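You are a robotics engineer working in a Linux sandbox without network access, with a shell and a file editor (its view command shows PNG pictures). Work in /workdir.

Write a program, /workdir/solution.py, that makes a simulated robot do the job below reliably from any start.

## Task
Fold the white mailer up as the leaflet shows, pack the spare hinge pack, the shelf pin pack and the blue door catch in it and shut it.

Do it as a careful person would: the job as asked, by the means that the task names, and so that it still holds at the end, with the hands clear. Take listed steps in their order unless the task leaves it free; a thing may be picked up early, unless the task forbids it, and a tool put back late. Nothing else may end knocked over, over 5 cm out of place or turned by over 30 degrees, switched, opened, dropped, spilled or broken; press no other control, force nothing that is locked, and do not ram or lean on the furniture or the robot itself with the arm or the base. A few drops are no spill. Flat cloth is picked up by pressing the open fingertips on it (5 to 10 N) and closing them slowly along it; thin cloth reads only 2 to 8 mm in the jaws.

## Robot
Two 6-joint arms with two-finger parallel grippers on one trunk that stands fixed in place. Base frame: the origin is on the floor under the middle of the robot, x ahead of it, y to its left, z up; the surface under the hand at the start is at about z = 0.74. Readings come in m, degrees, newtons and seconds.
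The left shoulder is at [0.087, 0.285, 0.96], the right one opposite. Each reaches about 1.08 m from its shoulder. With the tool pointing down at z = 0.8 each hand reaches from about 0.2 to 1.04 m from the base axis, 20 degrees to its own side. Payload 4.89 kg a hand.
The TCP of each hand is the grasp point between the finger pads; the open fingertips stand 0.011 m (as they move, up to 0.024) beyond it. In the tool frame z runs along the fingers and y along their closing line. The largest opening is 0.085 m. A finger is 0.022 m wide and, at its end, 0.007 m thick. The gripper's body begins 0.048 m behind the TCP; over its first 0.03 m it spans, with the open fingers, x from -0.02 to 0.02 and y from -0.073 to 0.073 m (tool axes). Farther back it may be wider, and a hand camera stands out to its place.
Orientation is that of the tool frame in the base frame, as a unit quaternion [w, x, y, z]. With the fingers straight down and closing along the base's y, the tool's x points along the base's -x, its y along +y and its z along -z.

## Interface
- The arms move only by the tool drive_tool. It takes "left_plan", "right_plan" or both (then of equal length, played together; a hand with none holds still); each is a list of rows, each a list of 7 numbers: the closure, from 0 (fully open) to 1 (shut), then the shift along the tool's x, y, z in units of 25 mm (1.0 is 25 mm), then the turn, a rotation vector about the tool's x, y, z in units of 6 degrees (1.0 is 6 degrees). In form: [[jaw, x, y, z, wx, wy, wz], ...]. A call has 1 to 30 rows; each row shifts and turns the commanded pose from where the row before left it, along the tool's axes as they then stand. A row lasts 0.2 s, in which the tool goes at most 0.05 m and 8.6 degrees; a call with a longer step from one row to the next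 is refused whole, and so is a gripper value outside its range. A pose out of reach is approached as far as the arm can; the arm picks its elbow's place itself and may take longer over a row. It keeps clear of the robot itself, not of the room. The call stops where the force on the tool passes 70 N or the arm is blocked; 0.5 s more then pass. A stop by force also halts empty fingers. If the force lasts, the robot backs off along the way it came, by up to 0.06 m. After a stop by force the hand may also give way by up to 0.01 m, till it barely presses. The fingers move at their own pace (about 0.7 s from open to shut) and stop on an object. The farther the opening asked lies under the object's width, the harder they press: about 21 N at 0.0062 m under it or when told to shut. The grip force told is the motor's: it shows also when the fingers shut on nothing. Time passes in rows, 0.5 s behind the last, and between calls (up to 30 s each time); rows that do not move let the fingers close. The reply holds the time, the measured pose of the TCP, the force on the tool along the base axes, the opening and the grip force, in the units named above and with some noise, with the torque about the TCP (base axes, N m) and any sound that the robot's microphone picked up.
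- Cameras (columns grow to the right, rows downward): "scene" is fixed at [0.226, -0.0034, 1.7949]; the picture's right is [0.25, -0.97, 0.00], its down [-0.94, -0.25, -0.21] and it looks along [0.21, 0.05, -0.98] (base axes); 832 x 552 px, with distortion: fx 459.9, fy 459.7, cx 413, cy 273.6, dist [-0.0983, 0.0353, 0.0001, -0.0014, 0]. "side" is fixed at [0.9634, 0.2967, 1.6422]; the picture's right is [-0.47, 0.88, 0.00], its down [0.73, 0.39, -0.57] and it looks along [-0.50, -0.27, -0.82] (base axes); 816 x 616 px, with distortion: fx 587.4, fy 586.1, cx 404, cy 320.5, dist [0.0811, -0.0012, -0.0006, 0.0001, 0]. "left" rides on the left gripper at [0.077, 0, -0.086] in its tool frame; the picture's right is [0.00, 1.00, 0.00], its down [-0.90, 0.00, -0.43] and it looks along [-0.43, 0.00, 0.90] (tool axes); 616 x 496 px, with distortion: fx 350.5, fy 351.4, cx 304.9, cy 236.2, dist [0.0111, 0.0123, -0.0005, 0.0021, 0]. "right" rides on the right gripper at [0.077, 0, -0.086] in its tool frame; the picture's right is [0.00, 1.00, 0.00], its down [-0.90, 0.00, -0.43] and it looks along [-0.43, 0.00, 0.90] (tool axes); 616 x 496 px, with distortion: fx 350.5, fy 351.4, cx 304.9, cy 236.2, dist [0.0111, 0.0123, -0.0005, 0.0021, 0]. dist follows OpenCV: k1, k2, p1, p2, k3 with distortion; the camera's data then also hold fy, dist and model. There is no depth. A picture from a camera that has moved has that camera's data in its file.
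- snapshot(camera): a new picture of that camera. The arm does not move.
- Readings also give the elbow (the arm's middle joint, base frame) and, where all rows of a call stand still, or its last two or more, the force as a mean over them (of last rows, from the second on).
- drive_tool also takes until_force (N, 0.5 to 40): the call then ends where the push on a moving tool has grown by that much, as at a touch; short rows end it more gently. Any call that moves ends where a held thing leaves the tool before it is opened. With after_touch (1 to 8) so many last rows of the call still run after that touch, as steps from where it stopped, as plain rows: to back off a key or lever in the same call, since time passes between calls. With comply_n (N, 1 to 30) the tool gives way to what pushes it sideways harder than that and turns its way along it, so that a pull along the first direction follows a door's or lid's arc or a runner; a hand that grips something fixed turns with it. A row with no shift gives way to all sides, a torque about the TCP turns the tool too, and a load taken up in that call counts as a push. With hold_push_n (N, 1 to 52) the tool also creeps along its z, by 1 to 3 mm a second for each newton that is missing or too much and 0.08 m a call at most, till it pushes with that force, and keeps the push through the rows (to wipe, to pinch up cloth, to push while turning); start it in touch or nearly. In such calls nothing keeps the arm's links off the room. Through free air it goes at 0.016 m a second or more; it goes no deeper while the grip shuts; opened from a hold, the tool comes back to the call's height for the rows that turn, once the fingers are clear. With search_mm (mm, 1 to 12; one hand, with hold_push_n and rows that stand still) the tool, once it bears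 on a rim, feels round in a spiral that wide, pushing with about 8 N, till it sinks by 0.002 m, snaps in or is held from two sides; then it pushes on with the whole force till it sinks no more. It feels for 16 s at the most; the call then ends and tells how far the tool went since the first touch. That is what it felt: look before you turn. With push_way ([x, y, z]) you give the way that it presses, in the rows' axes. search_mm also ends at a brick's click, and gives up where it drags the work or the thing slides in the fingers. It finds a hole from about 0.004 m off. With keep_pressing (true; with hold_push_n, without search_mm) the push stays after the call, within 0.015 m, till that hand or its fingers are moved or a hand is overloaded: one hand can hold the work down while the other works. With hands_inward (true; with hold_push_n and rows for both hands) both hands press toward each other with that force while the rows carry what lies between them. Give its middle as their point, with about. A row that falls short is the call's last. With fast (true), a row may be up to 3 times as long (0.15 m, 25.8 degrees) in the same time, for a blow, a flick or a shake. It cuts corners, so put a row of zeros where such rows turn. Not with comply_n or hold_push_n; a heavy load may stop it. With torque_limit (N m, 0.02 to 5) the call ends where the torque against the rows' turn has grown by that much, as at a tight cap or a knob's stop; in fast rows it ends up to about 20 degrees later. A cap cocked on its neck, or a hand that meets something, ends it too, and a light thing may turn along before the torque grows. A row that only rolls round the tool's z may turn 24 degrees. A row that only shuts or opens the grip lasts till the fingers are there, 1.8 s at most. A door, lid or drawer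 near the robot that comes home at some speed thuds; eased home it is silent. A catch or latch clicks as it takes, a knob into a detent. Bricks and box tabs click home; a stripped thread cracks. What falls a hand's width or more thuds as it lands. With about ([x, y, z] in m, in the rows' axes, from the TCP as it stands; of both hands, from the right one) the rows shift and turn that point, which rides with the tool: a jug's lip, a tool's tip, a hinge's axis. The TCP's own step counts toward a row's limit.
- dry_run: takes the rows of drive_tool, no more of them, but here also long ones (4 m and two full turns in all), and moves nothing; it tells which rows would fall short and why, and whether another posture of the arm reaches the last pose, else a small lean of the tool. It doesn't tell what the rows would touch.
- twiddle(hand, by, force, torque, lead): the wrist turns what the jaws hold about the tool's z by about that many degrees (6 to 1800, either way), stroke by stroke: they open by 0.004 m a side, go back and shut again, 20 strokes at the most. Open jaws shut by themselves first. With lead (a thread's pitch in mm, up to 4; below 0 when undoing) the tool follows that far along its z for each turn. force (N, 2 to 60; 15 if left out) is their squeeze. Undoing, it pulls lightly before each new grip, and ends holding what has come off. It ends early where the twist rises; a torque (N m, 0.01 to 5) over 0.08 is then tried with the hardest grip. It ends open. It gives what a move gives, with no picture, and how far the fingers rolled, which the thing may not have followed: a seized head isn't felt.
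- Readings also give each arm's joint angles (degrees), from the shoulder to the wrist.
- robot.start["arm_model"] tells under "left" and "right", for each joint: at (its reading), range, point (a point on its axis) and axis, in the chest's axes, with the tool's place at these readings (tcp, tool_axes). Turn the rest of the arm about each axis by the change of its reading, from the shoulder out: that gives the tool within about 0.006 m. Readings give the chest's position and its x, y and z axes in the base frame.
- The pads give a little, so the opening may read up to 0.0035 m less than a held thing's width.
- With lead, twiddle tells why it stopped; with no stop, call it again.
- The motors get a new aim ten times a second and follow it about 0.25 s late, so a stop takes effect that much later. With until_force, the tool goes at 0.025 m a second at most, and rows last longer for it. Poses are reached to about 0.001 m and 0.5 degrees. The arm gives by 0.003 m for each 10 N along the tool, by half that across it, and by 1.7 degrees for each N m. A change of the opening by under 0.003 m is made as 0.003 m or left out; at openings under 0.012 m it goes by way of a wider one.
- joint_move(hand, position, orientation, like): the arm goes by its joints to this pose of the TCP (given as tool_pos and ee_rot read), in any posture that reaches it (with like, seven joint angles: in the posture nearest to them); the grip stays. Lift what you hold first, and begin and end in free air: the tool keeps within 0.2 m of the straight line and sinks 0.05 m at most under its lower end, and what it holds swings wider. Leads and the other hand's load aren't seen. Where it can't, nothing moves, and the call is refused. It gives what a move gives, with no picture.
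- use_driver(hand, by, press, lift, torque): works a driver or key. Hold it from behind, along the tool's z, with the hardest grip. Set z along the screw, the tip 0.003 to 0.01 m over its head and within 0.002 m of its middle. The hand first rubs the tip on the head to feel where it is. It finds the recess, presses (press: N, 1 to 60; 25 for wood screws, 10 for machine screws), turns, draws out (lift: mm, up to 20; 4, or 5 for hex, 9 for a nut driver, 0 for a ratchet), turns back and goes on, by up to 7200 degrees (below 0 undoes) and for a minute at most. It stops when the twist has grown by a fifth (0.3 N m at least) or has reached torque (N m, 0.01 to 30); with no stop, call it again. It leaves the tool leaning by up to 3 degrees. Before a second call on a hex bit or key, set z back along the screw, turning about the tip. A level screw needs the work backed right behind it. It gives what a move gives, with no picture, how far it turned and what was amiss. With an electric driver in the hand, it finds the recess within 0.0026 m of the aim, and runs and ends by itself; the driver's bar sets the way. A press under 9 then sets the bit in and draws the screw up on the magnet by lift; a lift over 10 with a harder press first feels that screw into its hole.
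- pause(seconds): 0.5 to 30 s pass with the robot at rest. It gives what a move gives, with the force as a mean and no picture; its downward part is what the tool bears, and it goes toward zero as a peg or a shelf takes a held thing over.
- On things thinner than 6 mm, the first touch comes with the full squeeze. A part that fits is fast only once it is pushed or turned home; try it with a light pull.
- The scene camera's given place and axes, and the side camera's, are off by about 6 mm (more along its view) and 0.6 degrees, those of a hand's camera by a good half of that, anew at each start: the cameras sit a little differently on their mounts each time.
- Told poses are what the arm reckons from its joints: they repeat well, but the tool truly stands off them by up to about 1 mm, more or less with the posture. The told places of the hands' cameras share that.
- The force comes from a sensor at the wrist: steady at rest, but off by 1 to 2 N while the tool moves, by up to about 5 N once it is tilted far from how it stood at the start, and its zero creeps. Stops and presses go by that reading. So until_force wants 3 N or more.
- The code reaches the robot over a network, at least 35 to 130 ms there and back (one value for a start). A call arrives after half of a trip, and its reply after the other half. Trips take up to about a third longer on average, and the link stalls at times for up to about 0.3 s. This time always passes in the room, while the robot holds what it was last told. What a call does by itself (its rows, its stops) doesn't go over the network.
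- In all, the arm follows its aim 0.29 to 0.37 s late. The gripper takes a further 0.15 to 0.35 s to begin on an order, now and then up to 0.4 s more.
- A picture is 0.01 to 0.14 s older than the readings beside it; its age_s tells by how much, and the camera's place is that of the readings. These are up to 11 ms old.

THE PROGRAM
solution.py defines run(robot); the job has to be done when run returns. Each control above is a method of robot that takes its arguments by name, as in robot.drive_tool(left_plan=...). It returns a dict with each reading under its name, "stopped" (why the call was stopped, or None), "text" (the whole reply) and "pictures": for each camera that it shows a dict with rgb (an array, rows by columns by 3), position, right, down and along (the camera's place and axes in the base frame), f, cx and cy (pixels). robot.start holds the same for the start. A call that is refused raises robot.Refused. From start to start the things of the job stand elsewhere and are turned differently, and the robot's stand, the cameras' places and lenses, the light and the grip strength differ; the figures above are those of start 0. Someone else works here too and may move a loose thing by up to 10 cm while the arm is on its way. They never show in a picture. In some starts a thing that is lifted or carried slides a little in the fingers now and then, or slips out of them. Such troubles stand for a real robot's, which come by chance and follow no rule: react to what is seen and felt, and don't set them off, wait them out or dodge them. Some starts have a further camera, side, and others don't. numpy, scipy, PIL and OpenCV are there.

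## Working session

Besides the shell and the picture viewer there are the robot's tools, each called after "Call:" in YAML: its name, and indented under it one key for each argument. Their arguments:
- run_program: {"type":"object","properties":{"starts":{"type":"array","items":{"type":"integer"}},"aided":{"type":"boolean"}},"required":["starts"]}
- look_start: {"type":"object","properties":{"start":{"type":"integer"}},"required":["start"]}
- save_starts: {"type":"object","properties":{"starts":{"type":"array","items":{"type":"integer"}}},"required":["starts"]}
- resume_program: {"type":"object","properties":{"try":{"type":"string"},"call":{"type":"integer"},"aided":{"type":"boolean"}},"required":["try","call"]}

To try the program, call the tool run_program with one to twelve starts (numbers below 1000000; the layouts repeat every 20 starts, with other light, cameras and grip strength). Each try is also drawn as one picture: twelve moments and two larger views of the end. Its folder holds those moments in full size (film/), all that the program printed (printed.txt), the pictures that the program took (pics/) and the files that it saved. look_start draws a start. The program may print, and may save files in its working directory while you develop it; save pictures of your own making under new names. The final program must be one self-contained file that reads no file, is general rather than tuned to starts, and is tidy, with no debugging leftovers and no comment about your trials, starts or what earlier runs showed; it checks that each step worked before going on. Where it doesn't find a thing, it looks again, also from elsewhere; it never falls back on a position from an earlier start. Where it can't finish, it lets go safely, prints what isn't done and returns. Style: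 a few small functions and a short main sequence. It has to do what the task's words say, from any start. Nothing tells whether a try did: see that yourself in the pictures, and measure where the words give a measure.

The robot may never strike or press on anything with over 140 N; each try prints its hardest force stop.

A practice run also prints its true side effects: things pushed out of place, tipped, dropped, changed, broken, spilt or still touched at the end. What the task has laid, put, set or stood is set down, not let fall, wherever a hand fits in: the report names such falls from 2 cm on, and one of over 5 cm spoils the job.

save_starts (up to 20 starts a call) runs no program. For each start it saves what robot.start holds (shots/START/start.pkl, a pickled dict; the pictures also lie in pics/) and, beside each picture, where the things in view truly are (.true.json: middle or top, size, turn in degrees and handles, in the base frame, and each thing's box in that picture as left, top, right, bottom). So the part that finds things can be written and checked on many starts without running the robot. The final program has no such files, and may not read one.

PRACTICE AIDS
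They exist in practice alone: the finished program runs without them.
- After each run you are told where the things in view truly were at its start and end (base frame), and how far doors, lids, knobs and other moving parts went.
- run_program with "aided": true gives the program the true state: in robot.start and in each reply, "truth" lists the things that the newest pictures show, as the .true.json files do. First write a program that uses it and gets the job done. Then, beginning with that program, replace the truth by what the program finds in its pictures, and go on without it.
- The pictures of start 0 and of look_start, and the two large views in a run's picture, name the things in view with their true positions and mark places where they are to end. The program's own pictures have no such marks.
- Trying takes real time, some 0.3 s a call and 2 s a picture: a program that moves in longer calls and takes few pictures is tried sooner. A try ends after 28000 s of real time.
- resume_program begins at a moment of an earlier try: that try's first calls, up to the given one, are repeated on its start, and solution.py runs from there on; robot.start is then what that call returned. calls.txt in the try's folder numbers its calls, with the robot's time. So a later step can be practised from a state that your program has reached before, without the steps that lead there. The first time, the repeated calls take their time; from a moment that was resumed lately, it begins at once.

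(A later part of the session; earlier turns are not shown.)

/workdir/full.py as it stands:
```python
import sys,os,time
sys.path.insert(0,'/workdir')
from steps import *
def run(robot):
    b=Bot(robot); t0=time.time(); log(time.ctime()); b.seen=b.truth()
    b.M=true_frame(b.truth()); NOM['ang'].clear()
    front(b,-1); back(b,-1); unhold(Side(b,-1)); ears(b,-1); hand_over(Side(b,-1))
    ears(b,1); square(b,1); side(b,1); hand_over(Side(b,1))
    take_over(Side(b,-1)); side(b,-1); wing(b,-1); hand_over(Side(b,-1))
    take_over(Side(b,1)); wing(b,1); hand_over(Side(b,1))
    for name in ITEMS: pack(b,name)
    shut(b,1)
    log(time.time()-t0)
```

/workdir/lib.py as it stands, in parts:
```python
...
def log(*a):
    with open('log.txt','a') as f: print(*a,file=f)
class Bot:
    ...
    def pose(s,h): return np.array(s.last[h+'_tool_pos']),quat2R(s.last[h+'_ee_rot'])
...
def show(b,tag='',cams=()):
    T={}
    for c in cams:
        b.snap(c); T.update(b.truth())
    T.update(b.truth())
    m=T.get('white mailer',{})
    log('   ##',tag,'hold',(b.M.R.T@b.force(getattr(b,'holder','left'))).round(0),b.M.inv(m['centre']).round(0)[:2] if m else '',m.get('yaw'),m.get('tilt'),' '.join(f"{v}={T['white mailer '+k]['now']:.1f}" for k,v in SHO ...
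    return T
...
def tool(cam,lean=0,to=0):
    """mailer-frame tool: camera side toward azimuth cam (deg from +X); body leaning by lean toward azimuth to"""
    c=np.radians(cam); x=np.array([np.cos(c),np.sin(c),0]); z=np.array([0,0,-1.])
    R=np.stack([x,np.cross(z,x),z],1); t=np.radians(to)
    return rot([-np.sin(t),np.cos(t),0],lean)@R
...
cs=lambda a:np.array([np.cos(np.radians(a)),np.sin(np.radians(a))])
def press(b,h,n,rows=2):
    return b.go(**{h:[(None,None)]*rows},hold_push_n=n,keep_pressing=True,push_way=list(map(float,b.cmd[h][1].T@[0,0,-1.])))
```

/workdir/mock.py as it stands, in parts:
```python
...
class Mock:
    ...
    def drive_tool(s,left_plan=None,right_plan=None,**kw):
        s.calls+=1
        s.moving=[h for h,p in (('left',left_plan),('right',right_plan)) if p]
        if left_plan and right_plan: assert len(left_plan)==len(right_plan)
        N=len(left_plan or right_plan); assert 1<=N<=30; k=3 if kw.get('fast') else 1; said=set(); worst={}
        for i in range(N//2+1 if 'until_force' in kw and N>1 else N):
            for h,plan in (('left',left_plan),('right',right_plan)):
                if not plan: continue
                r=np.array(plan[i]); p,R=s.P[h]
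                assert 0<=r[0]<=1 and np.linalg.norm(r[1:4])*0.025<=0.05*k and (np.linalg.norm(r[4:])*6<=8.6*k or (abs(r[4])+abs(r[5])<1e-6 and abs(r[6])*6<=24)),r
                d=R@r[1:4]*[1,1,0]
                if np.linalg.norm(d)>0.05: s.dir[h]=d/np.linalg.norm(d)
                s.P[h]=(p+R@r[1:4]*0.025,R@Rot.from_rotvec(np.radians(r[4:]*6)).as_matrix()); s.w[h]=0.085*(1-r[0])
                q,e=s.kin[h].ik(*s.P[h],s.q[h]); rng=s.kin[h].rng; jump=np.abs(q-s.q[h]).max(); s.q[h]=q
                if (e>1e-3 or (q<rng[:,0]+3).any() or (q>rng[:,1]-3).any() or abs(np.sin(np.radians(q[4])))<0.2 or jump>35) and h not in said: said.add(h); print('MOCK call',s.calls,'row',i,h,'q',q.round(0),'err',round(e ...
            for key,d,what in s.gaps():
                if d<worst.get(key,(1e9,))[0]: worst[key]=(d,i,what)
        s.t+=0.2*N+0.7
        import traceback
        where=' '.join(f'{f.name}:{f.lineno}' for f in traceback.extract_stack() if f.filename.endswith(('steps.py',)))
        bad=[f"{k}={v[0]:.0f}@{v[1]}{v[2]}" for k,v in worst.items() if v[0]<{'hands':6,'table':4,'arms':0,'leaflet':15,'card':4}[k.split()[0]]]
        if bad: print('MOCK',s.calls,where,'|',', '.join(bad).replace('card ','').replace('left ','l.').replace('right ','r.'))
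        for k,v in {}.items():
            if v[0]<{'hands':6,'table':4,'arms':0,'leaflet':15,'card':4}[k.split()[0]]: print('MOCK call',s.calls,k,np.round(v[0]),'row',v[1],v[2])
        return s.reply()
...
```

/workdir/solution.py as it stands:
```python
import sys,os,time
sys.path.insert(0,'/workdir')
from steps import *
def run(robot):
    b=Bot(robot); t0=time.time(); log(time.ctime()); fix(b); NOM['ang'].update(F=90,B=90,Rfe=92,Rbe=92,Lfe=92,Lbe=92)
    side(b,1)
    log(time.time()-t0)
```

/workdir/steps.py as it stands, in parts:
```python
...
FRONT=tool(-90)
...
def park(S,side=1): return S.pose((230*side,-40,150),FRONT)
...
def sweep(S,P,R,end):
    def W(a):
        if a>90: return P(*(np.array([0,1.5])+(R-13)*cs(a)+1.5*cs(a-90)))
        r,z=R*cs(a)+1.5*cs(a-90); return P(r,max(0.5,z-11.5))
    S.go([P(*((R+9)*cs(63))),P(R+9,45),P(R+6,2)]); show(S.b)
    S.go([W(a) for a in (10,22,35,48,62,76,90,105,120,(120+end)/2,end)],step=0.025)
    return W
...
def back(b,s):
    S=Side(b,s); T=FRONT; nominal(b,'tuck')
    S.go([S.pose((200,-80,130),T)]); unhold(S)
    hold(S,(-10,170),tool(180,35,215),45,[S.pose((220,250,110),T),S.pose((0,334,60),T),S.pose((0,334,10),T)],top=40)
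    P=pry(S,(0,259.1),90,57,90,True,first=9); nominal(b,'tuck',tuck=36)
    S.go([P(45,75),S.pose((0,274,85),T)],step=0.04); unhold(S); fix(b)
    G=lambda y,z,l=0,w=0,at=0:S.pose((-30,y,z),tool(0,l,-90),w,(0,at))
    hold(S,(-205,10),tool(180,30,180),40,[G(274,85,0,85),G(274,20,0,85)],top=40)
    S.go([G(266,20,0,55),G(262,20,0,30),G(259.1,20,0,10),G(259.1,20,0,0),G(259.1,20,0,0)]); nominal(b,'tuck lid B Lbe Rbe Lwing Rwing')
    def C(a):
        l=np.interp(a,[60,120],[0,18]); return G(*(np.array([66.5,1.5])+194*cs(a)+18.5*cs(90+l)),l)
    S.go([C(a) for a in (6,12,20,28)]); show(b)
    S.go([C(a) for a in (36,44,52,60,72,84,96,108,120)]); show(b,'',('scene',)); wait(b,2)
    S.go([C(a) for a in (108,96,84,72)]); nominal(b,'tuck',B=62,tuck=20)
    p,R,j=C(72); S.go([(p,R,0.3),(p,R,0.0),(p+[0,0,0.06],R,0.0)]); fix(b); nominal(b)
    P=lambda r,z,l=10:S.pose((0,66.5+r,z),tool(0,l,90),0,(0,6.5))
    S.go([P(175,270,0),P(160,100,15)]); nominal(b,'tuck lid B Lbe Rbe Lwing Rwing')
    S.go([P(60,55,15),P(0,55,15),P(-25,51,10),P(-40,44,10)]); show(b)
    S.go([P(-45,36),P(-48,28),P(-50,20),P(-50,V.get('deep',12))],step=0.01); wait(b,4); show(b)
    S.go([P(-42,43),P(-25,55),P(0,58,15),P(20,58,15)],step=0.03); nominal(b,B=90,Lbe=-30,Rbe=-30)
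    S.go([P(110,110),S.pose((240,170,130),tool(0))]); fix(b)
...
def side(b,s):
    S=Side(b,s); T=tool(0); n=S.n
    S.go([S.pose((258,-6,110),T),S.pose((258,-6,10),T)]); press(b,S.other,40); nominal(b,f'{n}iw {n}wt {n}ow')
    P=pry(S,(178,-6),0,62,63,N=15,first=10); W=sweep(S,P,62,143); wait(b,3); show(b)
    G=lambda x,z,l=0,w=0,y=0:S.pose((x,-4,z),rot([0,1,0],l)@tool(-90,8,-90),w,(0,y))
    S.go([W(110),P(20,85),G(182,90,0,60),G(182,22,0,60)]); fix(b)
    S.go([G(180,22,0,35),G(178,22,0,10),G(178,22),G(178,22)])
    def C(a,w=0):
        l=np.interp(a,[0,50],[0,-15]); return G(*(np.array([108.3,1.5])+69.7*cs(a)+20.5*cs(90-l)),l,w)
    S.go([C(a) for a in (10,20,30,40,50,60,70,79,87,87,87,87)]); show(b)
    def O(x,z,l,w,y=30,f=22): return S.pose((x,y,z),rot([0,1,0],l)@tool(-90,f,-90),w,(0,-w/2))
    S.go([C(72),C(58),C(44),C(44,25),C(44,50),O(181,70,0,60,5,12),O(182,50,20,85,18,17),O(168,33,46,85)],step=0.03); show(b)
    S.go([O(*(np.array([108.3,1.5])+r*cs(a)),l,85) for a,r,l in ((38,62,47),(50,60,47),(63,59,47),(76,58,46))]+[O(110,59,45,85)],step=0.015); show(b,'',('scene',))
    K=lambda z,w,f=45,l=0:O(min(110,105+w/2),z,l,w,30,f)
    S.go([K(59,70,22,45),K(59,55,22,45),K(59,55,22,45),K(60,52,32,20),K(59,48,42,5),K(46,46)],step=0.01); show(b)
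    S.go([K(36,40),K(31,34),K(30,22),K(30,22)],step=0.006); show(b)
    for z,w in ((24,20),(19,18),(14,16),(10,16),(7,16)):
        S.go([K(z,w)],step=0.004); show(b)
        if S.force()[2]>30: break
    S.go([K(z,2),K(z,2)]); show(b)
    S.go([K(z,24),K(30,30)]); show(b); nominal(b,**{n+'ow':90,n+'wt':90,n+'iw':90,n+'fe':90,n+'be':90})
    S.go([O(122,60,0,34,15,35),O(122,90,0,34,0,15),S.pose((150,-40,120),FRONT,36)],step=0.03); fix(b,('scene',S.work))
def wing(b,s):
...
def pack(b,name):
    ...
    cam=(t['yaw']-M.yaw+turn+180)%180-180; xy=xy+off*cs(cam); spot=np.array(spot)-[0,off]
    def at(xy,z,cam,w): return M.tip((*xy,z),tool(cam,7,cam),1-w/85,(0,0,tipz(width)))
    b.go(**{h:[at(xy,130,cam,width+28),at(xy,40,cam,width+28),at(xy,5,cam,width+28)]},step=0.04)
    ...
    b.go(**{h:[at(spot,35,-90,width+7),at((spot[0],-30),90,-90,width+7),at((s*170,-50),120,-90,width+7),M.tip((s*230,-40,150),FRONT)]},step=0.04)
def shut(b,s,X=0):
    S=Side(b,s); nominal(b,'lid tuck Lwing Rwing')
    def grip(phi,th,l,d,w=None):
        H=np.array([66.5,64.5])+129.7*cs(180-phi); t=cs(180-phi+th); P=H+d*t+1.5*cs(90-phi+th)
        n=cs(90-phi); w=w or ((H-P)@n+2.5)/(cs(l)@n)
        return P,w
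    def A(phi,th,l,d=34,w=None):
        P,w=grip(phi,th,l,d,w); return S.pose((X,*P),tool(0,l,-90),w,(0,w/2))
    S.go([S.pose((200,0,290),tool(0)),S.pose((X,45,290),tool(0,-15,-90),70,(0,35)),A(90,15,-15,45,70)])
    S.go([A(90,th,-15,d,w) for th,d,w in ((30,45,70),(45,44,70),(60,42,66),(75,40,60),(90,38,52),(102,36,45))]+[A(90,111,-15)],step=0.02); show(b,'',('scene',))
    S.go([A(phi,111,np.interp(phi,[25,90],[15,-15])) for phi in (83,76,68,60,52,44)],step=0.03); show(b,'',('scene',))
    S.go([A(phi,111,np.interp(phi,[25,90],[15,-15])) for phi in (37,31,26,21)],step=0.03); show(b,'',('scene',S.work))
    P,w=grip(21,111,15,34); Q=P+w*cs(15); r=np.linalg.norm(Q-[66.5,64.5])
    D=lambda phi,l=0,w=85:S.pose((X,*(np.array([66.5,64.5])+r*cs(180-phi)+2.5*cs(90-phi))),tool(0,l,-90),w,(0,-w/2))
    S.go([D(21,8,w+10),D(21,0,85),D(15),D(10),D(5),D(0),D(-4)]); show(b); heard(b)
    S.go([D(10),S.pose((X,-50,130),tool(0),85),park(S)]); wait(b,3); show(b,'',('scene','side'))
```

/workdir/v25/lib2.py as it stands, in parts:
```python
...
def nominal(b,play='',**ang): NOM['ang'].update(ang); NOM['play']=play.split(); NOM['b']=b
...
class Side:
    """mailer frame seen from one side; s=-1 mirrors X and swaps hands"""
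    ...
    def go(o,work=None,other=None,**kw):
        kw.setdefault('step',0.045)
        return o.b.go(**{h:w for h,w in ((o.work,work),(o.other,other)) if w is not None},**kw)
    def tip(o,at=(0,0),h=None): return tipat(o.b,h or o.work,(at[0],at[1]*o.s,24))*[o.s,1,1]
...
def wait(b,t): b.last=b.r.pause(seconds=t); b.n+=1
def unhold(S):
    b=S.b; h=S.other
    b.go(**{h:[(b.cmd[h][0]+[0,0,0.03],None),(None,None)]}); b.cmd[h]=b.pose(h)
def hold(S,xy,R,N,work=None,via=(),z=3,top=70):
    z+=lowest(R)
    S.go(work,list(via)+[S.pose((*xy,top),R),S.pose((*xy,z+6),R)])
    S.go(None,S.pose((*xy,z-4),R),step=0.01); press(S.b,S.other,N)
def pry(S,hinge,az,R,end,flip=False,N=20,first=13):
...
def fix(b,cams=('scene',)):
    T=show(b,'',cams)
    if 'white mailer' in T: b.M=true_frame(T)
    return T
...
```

Call:
resume_program:
  try: "025_start13"
  call: 74
  aided: true

```text
start 13: the program ran to its end; ended at 191 s after 26 calls; force stops 0; side effects: spares box is still touched; picture: runs/027_start13/film.png
truly, at the start (base frame, m): white mailer middle [0.463, -0.03, 0.741], turned -77.0 degrees; spare hinge pack middle [0.442, 0.337, 0.75], turned 79.0 degrees; white mailer inside top [0.467, -0.029, 0.743], turned -77.0 degrees; shelf pin pack middle [0.493, -0.359, 0.749], turned -178.0 degrees; blue door catch middle [0.691, -0.301, 0.748], turned 123.0 degrees; white mailer right inner wall middle [0.509, -0.234, 0.741], turned to 0.0 degrees (shut 90.0, open 0.0); white mailer left back ear middle [0.527, 0.123, 0.741], turned to 0.0 degrees (shut 90.0, open 0.0); white mailer right wall top middle [0.501, -0.2, 0.741], turned to 0.0 degrees (shut 90.0, open 0.0); white mailer left lid wing middle [0.627, 0.131, 0.741],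 turned to 0.0 degrees (shut 90.0, open 0.0); white mailer left inner wall middle [0.417, 0.174, 0.741], turned to 0.0 degrees (shut 90.0, open 0.0); white mailer left wall top middle [0.424, 0.141, 0.741], turned to 0.0 degrees (shut 90.0, open 0.0); white mailer left outer wall middle [0.432, 0.107, 0.741], turned to 0.0 degrees (shut 90.0, open 0.0); white mailer right back ear middle [0.587, -0.14, 0.741], turned to 0.0 degrees (shut 90.0, open 0.0); white mailer right outer wall middle [0.493, -0.166, 0.741], turned to 0.0 degrees (shut 90.0, open 0.0); white mailer right lid wing middle [0.68, -0.104, 0.741], turned to 0.0 degrees (shut 90.0, open 0.0); white mailer back wall middle [0.558, -0.008, 0.741], turned to -0.0 degrees (shut 90.0, open 0.0)
truly, at the end (base frame, m): white mailer middle [0.466, -0.03, 0.741], turned -77.0 degrees; spare hinge pack middle [0.442, 0.337, 0.75], turned 79.0 degrees; white mailer inside top [0.47, -0.029, 0.743], turned -77.0 degrees; shelf pin pack middle [0.493, -0.359, 0.749], turned -178.0 degrees; blue door catch middle [0.691, -0.301, 0.748], turned 123.0 degrees; white mailer left front ear middle [0.408, 0.062, 0.771], turned to 95.5 degrees (shut 90.0, open 0.0); white mailer front wall middle [0.402, -0.044, 0.773], turned to 90.7 degrees (shut 90.0, open 0.0); white mailer left back ear middle [0.48, 0.079, 0.773], turned to 93.6 degrees (shut 90.0, open 0.0); white mailer back wall middle [0.532, -0.015, 0.773], turned to 88.4 degrees (shut 90.0, open 0.0); white mailer right inner wall middle [0.493, -0.145, 0.808], turned to 76.0 degrees (shut 90.0, open 0.0); white mailer right wall top middle [0.499, -0.174, 0.795], turned to 32.6 degrees (shut 90.0, open 0.0); white mailer left outer wall middle [0.435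, 0.107, 0.742], turned to 0.1 degrees (shut 90.0, open 0.0); white mailer right lid wing middle [0.559, -0.132, 0.871], turned to 1.4 degrees (shut 90.0, open 0.0); white mailer right front ear middle [0.454, -0.14, 0.771], turned to 89.2 degrees (shut 90.0, open 0.0); white mailer right outer wall middle [0.495, -0.154, 0.766], turned to 51.8 degrees (shut 90.0, open 0.0); white mailer lid middle [0.533, -0.014, 0.869], turned to 1.3 degrees (shut 90.0, open 0.0)
truly, parts that move: white mailer right inner wall turns from 90 (shut) to 0 (open) degrees: 0 at the start, 0 to 136.5 on the way, 76 at the end; white mailer left back ear turns from 90 (shut) to 0 (open) degrees: 0 at the start, 0 to 93.7 on the way, 93.6 at the end; white mailer right wall top turns from 90 (shut) to 0 (open) degrees: 0 at the start, -2.4 to 49.1 on the way, 32.6 at the end; white mailer left lid wing turns from 90 (shut) to 0 (open) degrees: 0 at the start, 0 to 0.1 on the way, 0.1 at the end; white mailer left inner wall turns from 90 (shut) to 0 (open) degrees: 0 at the start, 0 to 0 on the way, 0 at the end; white mailer left wall top turns from 90 (shut) to 0 (open) degrees: 0 at the start, 0 to 0 on the way, -0 at the end; white mailer left outer wall turns from 90 (shut) to 0 (open) degrees: 0 at the start, 0 to 0.1 on the way, 0.1 at the end; white mailer right back ear turns from 90 (shut) to 0 (open) degrees: 0 at the start, 0 to 94.5 on the way, 94.2 at the end
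```

```bash
cd /workdir; ./lq 027_start13 15
```

```text
[12] r t=167.6 e=0.6 F=1.7 -1.1 -0.5 w=3 
 # [-11 -5 40] [-0 0] -77 0 Row=87.8 Rwt=-2.4 Riw=20.2
[13] r t=171.6 e=0.8 F=0.7 0 0.3 w=85 
 # [-12 -5 41] [-0 0] -77 0 Row=42.2 Riw=58.4
[14] r t=173.3 e=1.4 F=7.6 1.2 -0.8 w=86 
 # [-11 -5 41] [-0 0] -77 0 Rbe=94.5 Row=90.5
[16] r t=177 e=0.8 F=1.1 -1.1 1.7 w=46 
 # [-11 -4 40] [-0 0] -77 0 Rbe=93.4 Rwt=8.3 Riw=118.4
[17] r t=179.2 e=2.1 F=0.8 -1.2 -0.4 w=24 STOP stopped in row 6 (right hand): the held thing left the tool; the comma
stopped in row 6 (right hand): the held thing left the tool; the commanded pose is now the measured one
[18] r t=180.2 e=1.9 F=0.6 -2.6 4.3 w=24 
 # [-11 -4 41] [-0 0] -77 0 Rfe=90.1 Rbe=90.1 Rwt=22.4 Riw=135.7
[19] r t=181.9 e=3.9 F=1.3 -1 10.9 w=21 
 # [-11 -4 40] [-0 0] -77 0 Rwt=31.8 Riw=131.6
[20] r t=183.5 e=8.1 F=1.5 -1 23.9 w=20 
 # [-10 -3 40] [ 1 -0] -77 0 Rwt=33.9
[21] r t=185.2 e=11.8 F=-1.1 -0.4 36.7 w=19 
 # [-10 -3 40] [ 1 -0] -77 0 Rwt=36.9 Riw=129.9
[22] r t=186.2 e=11.7 F=-4.6 1 32.2 w=14 
 # [-10 -3 40] [ 1 -0] -77 0 Rwt=46.3 Riw=127.2
[23] r t=187.9 e=1.8 F=9.4 -0.5 -0.6 w=30 
 # [-11 -4 41] [ 1 -0] -77 0 Rfe=94.8 Rbe=94.2 Rwt=49.1 Riw=106.6
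[24] r t=190.8 e=0.9 F=-0.3 0.1 -0.3 w=37 
 # [-10 -4 40] [ 1 -0] -77 0 Rfe=89.2 Row=51.8 Rwt=32.6 Riw=76.0
287.6841444969177
```

```bash
cd /workdir; python3 - <<'E'
s=open('steps.py').read()
a=s.index("    S.go([K(36,40),K(31,34)"); b=s.index("    S.go([K(z,24),K(30,30)])")
s=s[:a]+'''    S.go([K(38,40),K(33,34),K(32,22),K(32,10),K(32,2),K(32,2)],step=0.006); show(b)
    Q=lambda x,z,w:S.pose((x,30,z),tool(-90,45,-90),w)
    for x,z,w in ((105,23,2),(105,17,2),(105,17,20),(103,14,20),(100,11,24),(105,9,20),(105,9,2)):
        S.go([Q(x,z,w)]*2,step=0.004); show(b); log(S.tip().round(1))
'''+s[b:]
open('steps.py','w').write(s)
E
```

```text
(no output)
```

Call:
resume_program:
  try: "025_start13"
  call: 74
  aided: true

```text
start 13: the program ran to its end; ended at 196 s after 29 calls; force stops 0; side effects: spares box is still touched; picture: runs/028_start13/film.png
truly, at the start (base frame, m): white mailer middle [0.463, -0.03, 0.741], turned -77.0 degrees; spare hinge pack middle [0.442, 0.337, 0.75], turned 79.0 degrees; white mailer inside top [0.467, -0.029, 0.743], turned -77.0 degrees; shelf pin pack middle [0.493, -0.359, 0.749], turned -178.0 degrees; blue door catch middle [0.691, -0.301, 0.748], turned 123.0 degrees; white mailer right inner wall middle [0.509, -0.234, 0.741], turned to 0.0 degrees (shut 90.0, open 0.0); white mailer left back ear middle [0.527, 0.123, 0.741], turned to 0.0 degrees (shut 90.0, open 0.0); white mailer right wall top middle [0.501, -0.2, 0.741], turned to 0.0 degrees (shut 90.0, open 0.0); white mailer left lid wing middle [0.627, 0.131, 0.741], turned to 0.0 degrees (shut 90.0, open 0.0); white mailer left inner wall middle [0.417, 0.174, 0.741], turned to 0.0 degrees (shut 90.0, open 0.0);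 white mailer left wall top middle [0.424, 0.141, 0.741], turned to 0.0 degrees (shut 90.0, open 0.0); white mailer left outer wall middle [0.432, 0.107, 0.741], turned to 0.0 degrees (shut 90.0, open 0.0); white mailer right back ear middle [0.587, -0.14, 0.741], turned to 0.0 degrees (shut 90.0, open 0.0); white mailer right outer wall middle [0.493, -0.166, 0.741], turned to 0.0 degrees (shut 90.0, open 0.0); white mailer right lid wing middle [0.68, -0.104, 0.741], turned to 0.0 degrees (shut 90.0, open 0.0); white mailer back wall middle [0.558, -0.008, 0.741], turned to -0.0 degrees (shut 90.0, open 0.0)
truly, at the end (base frame, m): white mailer middle [0.466, -0.03, 0.741], turned -77.0 degrees; spare hinge pack middle [0.442, 0.337, 0.75], turned 79.0 degrees; white mailer inside top [0.47, -0.029, 0.743], turned -77.0 degrees; shelf pin pack middle [0.493, -0.359, 0.749], turned -178.0 degrees; blue door catch middle [0.691, -0.301, 0.748], turned 123.0 degrees; white mailer left front ear middle [0.408, 0.062, 0.771], turned to 95.5 degrees (shut 90.0, open 0.0); white mailer front wall middle [0.402, -0.045, 0.773], turned to 90.7 degrees (shut 90.0, open 0.0); white mailer left back ear middle [0.48, 0.079, 0.772], turned to 93.6 degrees (shut 90.0, open 0.0); white mailer back wall middle [0.532, -0.015, 0.773], turned to 88.6 degrees (shut 90.0, open 0.0); white mailer right inner wall middle [0.493, -0.144, 0.807], turned to 72.4 degrees (shut 90.0, open 0.0); white mailer right wall top middle [0.499, -0.173, 0.795], turned to 39.3 degrees (shut 90.0, open 0.0); white mailer left outer wall middle [0.435, 0.107, 0.742], turned to 0.1 degrees (shut 90.0, open 0.0); white mailer right lid wing middle [0.559, -0.132, 0.871], turned to 1.4 degrees (shut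 90.0, open 0.0); white mailer right front ear middle [0.455, -0.141, 0.771], turned to 89.1 degrees (shut 90.0, open 0.0); white mailer right outer wall middle [0.495, -0.154, 0.766], turned to 51.9 degrees (shut 90.0, open 0.0); white mailer lid middle [0.533, -0.015, 0.869], turned to 1.3 degrees (shut 90.0, open 0.0)
truly, parts that move: white mailer right inner wall turns from 90 (shut) to 0 (open) degrees: 0 at the start, 0 to 133.8 on the way, 72.4 at the end; white mailer left back ear turns from 90 (shut) to 0 (open) degrees: 0 at the start, 0 to 93.7 on the way, 93.6 at the end; white mailer right wall top turns from 90 (shut) to 0 (open) degrees: 0 at the start, -2.4 to 69.9 on the way, 39.3 at the end; white mailer left lid wing turns from 90 (shut) to 0 (open) degrees: 0 at the start, 0 to 0.1 on the way, 0.1 at the end; white mailer left inner wall turns from 90 (shut) to 0 (open) degrees: 0 at the start, 0 to 0 on the way, 0 at the end; white mailer left wall top turns from 90 (shut) to 0 (open) degrees: 0 at the start, 0 to 0 on the way, -0 at the end; white mailer left outer wall turns from 90 (shut) to 0 (open) degrees: 0 at the start, 0 to 0.1 on the way, 0.1 at the end; white mailer right back ear turns from 90 (shut) to 0 (open) degrees: 0 at the start, 0 to 94.3 on the way, 94 at the end
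```

```bash
cd /workdir; ./lq 028_start13 21
```

```text
[16] r t=176.5 e=0.5 F=0.9 -0.7 0.7 w=47 STOP stopped in row 12 (right hand): the held thing left the tool; the comm
stopped in row 12 (right hand): the held thing left the tool; the commanded pose is now the measured one
[17] r t=177.4 e=0.6 F=1.2 -1.2 0.6 w=47 
 # [-10 -4 40] [-0 0] -77 0 Rbe=93.0 Rwt=8.0 Riw=118.7
[18] r t=180.2 e=1.5 F=-2.9 0.9 1.6 w=13 
 # [-10 -4 40] [-0 0] -77 0 Rfe=90.2 Rbe=90.2 Rwt=44.5 Riw=127.9
[19] r t=182.2 e=8.2 F=4.5 -0.3 18.5 w=9 
 # [-10 -4 40] [-0 0] -77 0 Rwt=58.6 Riw=120.9
[105.9  30.7  31.5]
[20] r t=183.5 e=12.1 F=5.8 -2 28.9 w=9 
 # [-10 -3 40] [ 1 -0] -77 0 Rwt=59.9 Riw=119.7
[105.7  30.6  29.6]
[21] r t=185 e=7.2 F=0.8 -3.3 19.9 w=20 
 # [-10 -3 40] [ 1 -0] -77 0 Rwt=69.5 Riw=107.2
[104.9  28.   23.7]
[22] r t=186 e=9.5 F=5.4 -5 27.2 w=20 
 # [-10 -3 40] [ 1 -0] -77 0 
[103.7  28.2  23.1]
[23] r t=187.8 e=12.6 F=13 -3.4 33.8 w=24 
 # [-10 -3 40] [ 1 -0] -77 0 Rfe=91.4 Rbe=91.3
[102.7  27.7  22.4]
[24] r t=189.1 e=13.8 F=-0.6 -1.5 39.8 w=20 
 # [-9 -3 40] [ 1 -0] -77 0 Rfe=89.6 Rbe=89.6
[104.   27.3  22.1]
[25] r t=190.6 e=13.7 F=-0.4 -3.9 43.8 w=12 
 # [-9 -2 38] [ 1 -0] -77 0 
[105.2  27.3  22.1]
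[26] r t=192.6 e=1.8 F=5.3 -0.2 -0.3 w=30 
 # [-10 -4 41] [ 1 -0] -77 0 Rfe=94.0 Rbe=94.0 Rwt=53.4 Riw=102.0
[27] r t=195.6 e=0.4 F=-0.2 0.1 -0.2 w=37 
 # [-9 -4 40] [ 1 -0] -77 0 Rfe=89.1 Row=51.9 Rwt=39.3 Riw=72.4
308.4908854961395
```

```bash
cd /workdir; python3 - <<'E'
s=open('steps.py').read()
a=s.index("    Q=lambda x,z,w:S.pose((x,30,z)"); b=s.index("    S.go([K(z,24),K(30,30)])")
s=s[:a]+'''    Q=lambda x,z,w,l=0:S.pose((x,30,z),rot([0,1,0],l)@tool(-90,45,-90),w)
    for x,z,w,l in ((106,20,2,0),(110,19,15,-3),(110,14,15,-3),(111,10,15,-5),(111,16,15,-5),(106,17,2,0),(105,10,2,0),(105,5,2,0)):
        S.go([Q(x,z,w,l)]*2,step=0.004); T=show(b); log(S.tip().round(1))
        if T[f'white mailer {S.work} wall top']['now']>85: break
'''+s[b:]
open('steps.py','w').write(s)
E
```

```text
(no output)
```

Call:
resume_program:
  try: "025_start13"
  call: 74
  aided: true

```text
start 13: the program ran to its end; ended at 196 s after 30 calls; force stops 0; side effects: spares box is still touched; picture: runs/029_start13/film.png
truly, at the start (base frame, m): white mailer middle [0.463, -0.03, 0.741], turned -77.0 degrees; spare hinge pack middle [0.442, 0.337, 0.75], turned 79.0 degrees; white mailer inside top [0.467, -0.029, 0.743], turned -77.0 degrees; shelf pin pack middle [0.493, -0.359, 0.749], turned -178.0 degrees; blue door catch middle [0.691, -0.301, 0.748], turned 123.0 degrees; white mailer right inner wall middle [0.509, -0.234, 0.741], turned to 0.0 degrees (shut 90.0, open 0.0); white mailer left back ear middle [0.527, 0.123, 0.741], turned to 0.0 degrees (shut 90.0, open 0.0); white mailer right wall top middle [0.501, -0.2, 0.741], turned to 0.0 degrees (shut 90.0, open 0.0); white mailer left lid wing middle [0.627, 0.131, 0.741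], turned to 0.0 degrees (shut 90.0, open 0.0); white mailer left inner wall middle [0.417, 0.174, 0.741], turned to 0.0 degrees (shut 90.0, open 0.0); white mailer left wall top middle [0.424, 0.141, 0.741], turned to 0.0 degrees (shut 90.0, open 0.0); white mailer left outer wall middle [0.432, 0.107, 0.741], turned to 0.0 degrees (shut 90.0, open 0.0); white mailer right back ear middle [0.587, -0.14, 0.741], turned to 0.0 degrees (shut 90.0, open 0.0); white mailer right outer wall middle [0.493, -0.166, 0.741], turned to 0.0 degrees (shut 90.0, open 0.0); white mailer right lid wing middle [0.68, -0.104, 0.741], turned to 0.0 degrees (shut 90.0, open 0.0); white mailer back wall middle [0.558, -0.008, 0.741], turned to -0.0 degrees (shut 90.0, open 0.0)
truly, at the end (base frame, m): white mailer middle [0.467, -0.03, 0.741], turned -77.0 degrees; spare hinge pack middle [0.442, 0.337, 0.75], turned 79.0 degrees; white mailer inside top [0.471, -0.029, 0.743], turned -77.0 degrees; shelf pin pack middle [0.493, -0.359, 0.749], turned -178.0 degrees; blue door catch middle [0.691, -0.301, 0.748], turned 123.0 degrees; white mailer left front ear middle [0.409, 0.061, 0.771], turned to 95.6 degrees (shut 90.0, open 0.0); white mailer front wall middle [0.403, -0.045, 0.773], turned to 91.0 degrees (shut 90.0, open 0.0); white mailer left back ear middle [0.48, 0.079, 0.772], turned to 93.6 degrees (shut 90.0, open 0.0); white mailer back wall middle [0.532, -0.015, 0.773], turned to 88.7 degrees (shut 90.0, open 0.0); white mailer right wall top middle [0.49, -0.133, 0.804], turned to 92.3 degrees (shut 90.0, open 0.0); white mailer left outer wall middle [0.436, 0.106, 0.742], turned to 0.1 degrees (shut 90.0, open 0.0); white mailer right lid wing middle [0.559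, -0.133, 0.871], turned to 1.4 degrees (shut 90.0, open 0.0); white mailer right front ear middle [0.455, -0.141, 0.771], turned to 89.8 degrees (shut 90.0, open 0.0); white mailer right outer wall middle [0.491, -0.136, 0.773], turned to 89.6 degrees (shut 90.0, open 0.0); white mailer right inner wall middle [0.489, -0.129, 0.773], turned to 87.0 degrees (shut 90.0, open 0.0); white mailer lid middle [0.533, -0.015, 0.869], turned to 1.3 degrees (shut 90.0, open 0.0)
truly, parts that move: white mailer right inner wall turns from 90 (shut) to 0 (open) degrees: 0 at the start, 0 to 134.4 on the way, 87 at the end; white mailer left back ear turns from 90 (shut) to 0 (open) degrees: 0 at the start, 0 to 93.7 on the way, 93.6 at the end; white mailer right wall top turns from 90 (shut) to 0 (open) degrees: 0 at the start, -2.3 to 92.4 on the way, 92.3 at the end; white mailer left lid wing turns from 90 (shut) to 0 (open) degrees: 0 at the start, 0 to 0.1 on the way, 0.1 at the end; white mailer left inner wall turns from 90 (shut) to 0 (open) degrees: 0 at the start, 0 to 0 on the way, 0 at the end; white mailer left wall top turns from 90 (shut) to 0 (open) degrees: 0 at the start, 0 to 0 on the way, -0 at the end; white mailer left outer wall turns from 90 (shut) to 0 (open) degrees: 0 at the start, 0 to 0.1 on the way, 0.1 at the end; white mailer right back ear turns from 90 (shut) to 0 (open) degrees: 0 at the start, 0 to 94.4 on the way, 90.8 at the end
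```

```bash
cd /workdir; ./lq 029_start13 24
```

```text
 # [-9 -4 41] [0 1] -77 0 Rbe=93.0 Rwt=7.8 Riw=119.1
[18] r t=180.5 e=1.8 F=-3.6 0.6 1.4 w=14 
 # [-9 -4 40] [0 1] -77 0 Rfe=90.2 Rbe=90.2 Rwt=43.1 Riw=128.5
[19] r t=182.2 e=10.8 F=3.5 -1.4 25.4 w=9 
 # [-8 -3 40] [0 1] -77 0 Rwt=58.3 Riw=121.2
[106.1  30.7  31.2]
[20] r t=183.8 e=6.3 F=-4.4 -6 15 w=15 
 # [-8 -3 40] [0 1] -77 0 Rwt=64.8 Riw=113.8
[107.7  28.3  24.6]
[21] r t=185 e=10.1 F=-3.8 -2.7 25.7 w=15 
 # [-8 -3 39] [0 1] -77 0 Rwt=69.3 Riw=109.4
[107.8  28.2  23.6]
[22] r t=186.3 e=13.9 F=-4.1 -3.1 37.7 w=16 
 # [-8 -2 39] [0 1] -77 0 
[108.5  28.   23.4]
[23] r t=187.6 e=8.1 F=-7.2 -2.4 22.1 w=16 
 # [-8 -3 40] [0 1] -77 0 
[108.5  28.   23.4]
[24] r t=189.2 e=6.9 F=1.6 -4.5 18.2 w=9 
 # [-8 -3 40] [0 1] -77 0 Riw=110.6
[106.   28.4  23.7]
[25] r t=190.4 e=13.3 F=5.7 -2.2 34.9 w=9 
 # [-8 -2 39] [0 1] -77 0 Rwt=75.0 Riw=105.2
[106.   28.6  23.1]
[26] r t=191.7 e=16.8 F=5.3 0.6 43.8 w=10 
TEXT ['heard: click, click']
 # [-8 -2 39] [0 1] -77 0 Rwt=87.0 Riw=93.5
[105.9  28.8  21.6]
[27] r t=192.8 e=1.7 F=6.9 -0.3 -0.5 w=30 
 # [-9 -3 40] [0 1] -77 0 Rwt=92.4 Riw=86.9
[28] r t=195.9 e=0.5 F=-0.5 -0.1 -0.3 w=37 
 # [-8 -3 40] [0 1] -77 0 Row=89.6
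299.945853471756
```

```bash
cd /workdir
python3 - <<'E'
s=open('steps.py').read()
a=s.index("    for x,z,w,l in ((106,20,2,0)"); b=s.index("    S.go([K(z,24),K(30,30)])")
s=s[:a]+'''    S.go([Q(106,22,2)]*2+[Q(110,17,15,-3)]*4+[Q(106,17,2)]*2,step=0.005); show(b)
    for z in (9,4,0):
        S.go([Q(105,z,2)]*2,step=0.004); show(b)
        if 'click' in b.last['text']: break
'''+s[b:]
s=s.replace("S.go([K(z,24),K(30,30)]); show(b)","S.go([Q(105,z,20),Q(105,22,24),Q(105,34,28)]); show(b)").replace("S.go([O(122,60,0,34,15,35),O(122,90,0,34,0,15),S.pose((150,-40,120),FRONT,36)],step=0.03)","S.go([O(120,60,0,30,15,35),O(120,90,0,30,0,15),S.pose((150,-40,120),FRONT,30)],step=0.03)")
s=s.replace("""    P=pry(S,(0,259.1),90,57,90,True,first=9); nominal(b,'tuck',tuck=36)
    S.go([P(45,75),S.pose((0,274,85),T)],step=0.04); unhold(S); fix(b)""","""    P=pry(S,(0,259.1),90,57,63,True,first=9); W=sweep(S,P,57,122); wait(b,2); show(b); nominal(b,'tuck',tuck=62)
    S.go([W(95),P(35,60),P(35,80),S.pose((0,274,85),T)],step=0.04); unhold(S); fix(b)""")
s=s.replace("hold(S,(-10,170),tool(180,35,215),45,[S.pose((220,250,110),T),S.pose((0,334,60),T),S.pose((0,334,10),T)],top=40)","hold(S,(-10,150),tool(180,38,215),45,[S.pose((220,250,110),T),S.pose((0,334,60),T),S.pose((0,334,10),T)],top=40)")
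s=s.replace("l=np.interp(a,[60,120],[0,18])","l=np.interp(a,[30,88],[0,20])")
s=s.replace("""    S.go([C(a) for a in (6,12,20,28)]); show(b)
    S.go([C(a) for a in (36,44,52,60,72,84,96,108,120)]); show(b,'',('scene',)); wait(b,2)
    S.go([C(a) for a in (108,96,84,72)]); nominal(b,'tuck',B=62,tuck=20)
    p,R,j=C(72);""","""    S.go([C(a) for a in (6,12,20,28,36,44,52,60,72,84,93)]); show(b,'',('scene',)); wait(b,2)
    S.go([C(a) for a in (80,66,54)]); nominal(b,'tuck',B=47,tuck=52)
    p,R,j=C(54);""")
s=s.replace("S.go([P(175,270,0),P(160,100,15)]); nominal","S.go([P(205,240,0),P(205,120,15)]); nominal")
s=s.replace("S.go([P(60,55,15),P(0,55,15),P(-25,51,10),P(-40,44,10)])","S.go([P(130,75,15),P(60,55,15),P(0,55,15),P(-25,51,10),P(-40,44,10)])")
s=s.replace("tool(cam,7,cam)","tool(cam,10,cam)")
a=s.index("def shut")
s=s[:a]+'''def shut(b,s,X=-40):
    S=Side(b,s); fix(b); nominal(b,'Lwt Low Liw Lfe')
    def grip(phi,th,l,d,w=None):
        H=np.array([66.5,64.5])+129.7*cs(180-phi); t=cs(180-phi+th); P=H+d*t+1.5*cs(90-phi+th)
        n=cs(90-phi); w=w or ((H-P)@n+2.5)/(cs(l)@n)
        return P,w
    def A(phi,th,l,d=34,w=None):
        P,w=grip(phi,th,l,d,w); return S.pose((X,*P),tool(0,l,-90),w,(0,w/2))
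    H=tool(180,18,180); E=lambda z:S.pose((-102,-35,z),H,0,(-11,0))
    S.go([S.pose((200,0,280),tool(0)),S.pose((X,36,275),tool(0,-20,-90),70,(0,35))],[S.pose((-190,-40,120),H),E(80)])
    S.go(None,E(64),step=0.01); press(b,S.other,35); log(S.tip((-11,0),S.other).round(1)); nominal(b,'lid tuck Lwing Rwing')
    S.go([A(90,th,-22,d,w) for th,d,w in ((36,52,70),(50,46,70),(62,44,70),(75,42,66),(90,40,60),(103,38,54))]+[A(90,115,-22,36)],step=0.015); show(b,'',('scene',))
    L=lambda phi:np.interp(phi,[25,90],[15,-22])
    S.go([A(phi,115,L(phi)) for phi in (83,76,68,60,52,44)],step=0.02); show(b,'',('scene',))
    S.go([A(phi,115,L(phi)) for phi in (37,31,25,20)],step=0.02); show(b,'',('scene',S.work))
    P,w=grip(20,115,15,34); Q=P+w*cs(15); r=np.linalg.norm(Q-[66.5,64.5])
    D=lambda phi,l=0,w=70:S.pose((X,*(np.array([66.5,64.5])+r*cs(180-phi)+2.5*cs(90-phi))),tool(0,l,-90),w,(0,-w/2))
    S.go([D(20,10,w+8),D(20,0,w+20),D(20,-8,w+20)]); show(b)
    unhold(S); S.go(None,[S.pose((-190,-40,120),H),park(S,-1)])
    S.go([D(a,-8,w+20) for a in (14,8,3,0,-3)],step=0.01); show(b); wait(b,4)
    S.go([D(6,-8,w+20),S.pose((X,-20,130),tool(0),w+20),park(S)]); wait(b,3); show(b,'',('scene','side'))
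'''
open('steps.py','w').write(s)
E
cp full.py solution.py; python3 mock.py 13 2>&1 | grep -v 'ears:\|side:' | cut -c1-160 | head -20;  python3 mock.py 19 14 8 2>&1 | grep 'call\|hands\|arm' | cut -c1-160 | head
```

```text
MOCK 132 wing:99 | l.link-Lwing=2@17
MOCK 134 wing:100 | l.cam-tuck=-1@12
MOCK 137 wing:101 | l.cam-tuck=2@0
MOCK 145 wing:99 | r.link-Rwing=2@17
MOCK 147 wing:100 | r.cam-tuck=-1@12
MOCK 150 wing:101 | r.cam-tuck=2@0
MOCK 158 pack:111 | l.cam-tuck=3@16
MOCK 165 pack:111 | r.cam-tuck=3@11
MOCK 172 pack:111 | r.link-F=4@16
MOCK 173 pack:112 | r.link-F=2@0
MOCK 174 pack:113 | r.link-F=2@0, r.link-Rwt=4@0, r.link-Riw=4@0
MOCK 184 shut:129 | hands=1@2cam
MOCK 187 shut:132 | hands=1@0cam
MOCK 188 shut:133 | hands=1@0cam
start 13 ok; calls 195 time 352
MOCK call 37 row 4 left q [ 19.  85. -21.  54.  90. -88.] err 0.0108 jump 30
MOCK 54 ears:63 | l.palm-tuck=-0@7, l.arm-tuck=-9@7, l.link-F=2@11, l.pad-F=3@11
MOCK 56 ears:64 | l.arm-tuck=-9@1, l.palm-tuck=-0@1
MOCK 70 ears:63 | r.palm-tuck=-0@7, r.arm-tuck=-9@7, r.link-F=2@11, r.pad-F=3@11
MOCK 72 ears:64 | r.arm-tuck=-9@1, r.palm-tuck=-0@1
MOCK 89 side:82 | r.arm-tuck=-1@5, r.cam-tuck=-1@7
MOCK 90 side:84 | r.cam-tuck=-1@0, r.arm-tuck=-1@1
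MOCK 118 side:82 | l.arm-tuck=-1@5, l.cam-tuck=-1@7
MOCK 119 side:84 | l.cam-tuck=-1@0, l.arm-tuck=-1@1
MOCK 122 side:87 | l.pad-Lbe=2@1, hands=4@11link
```

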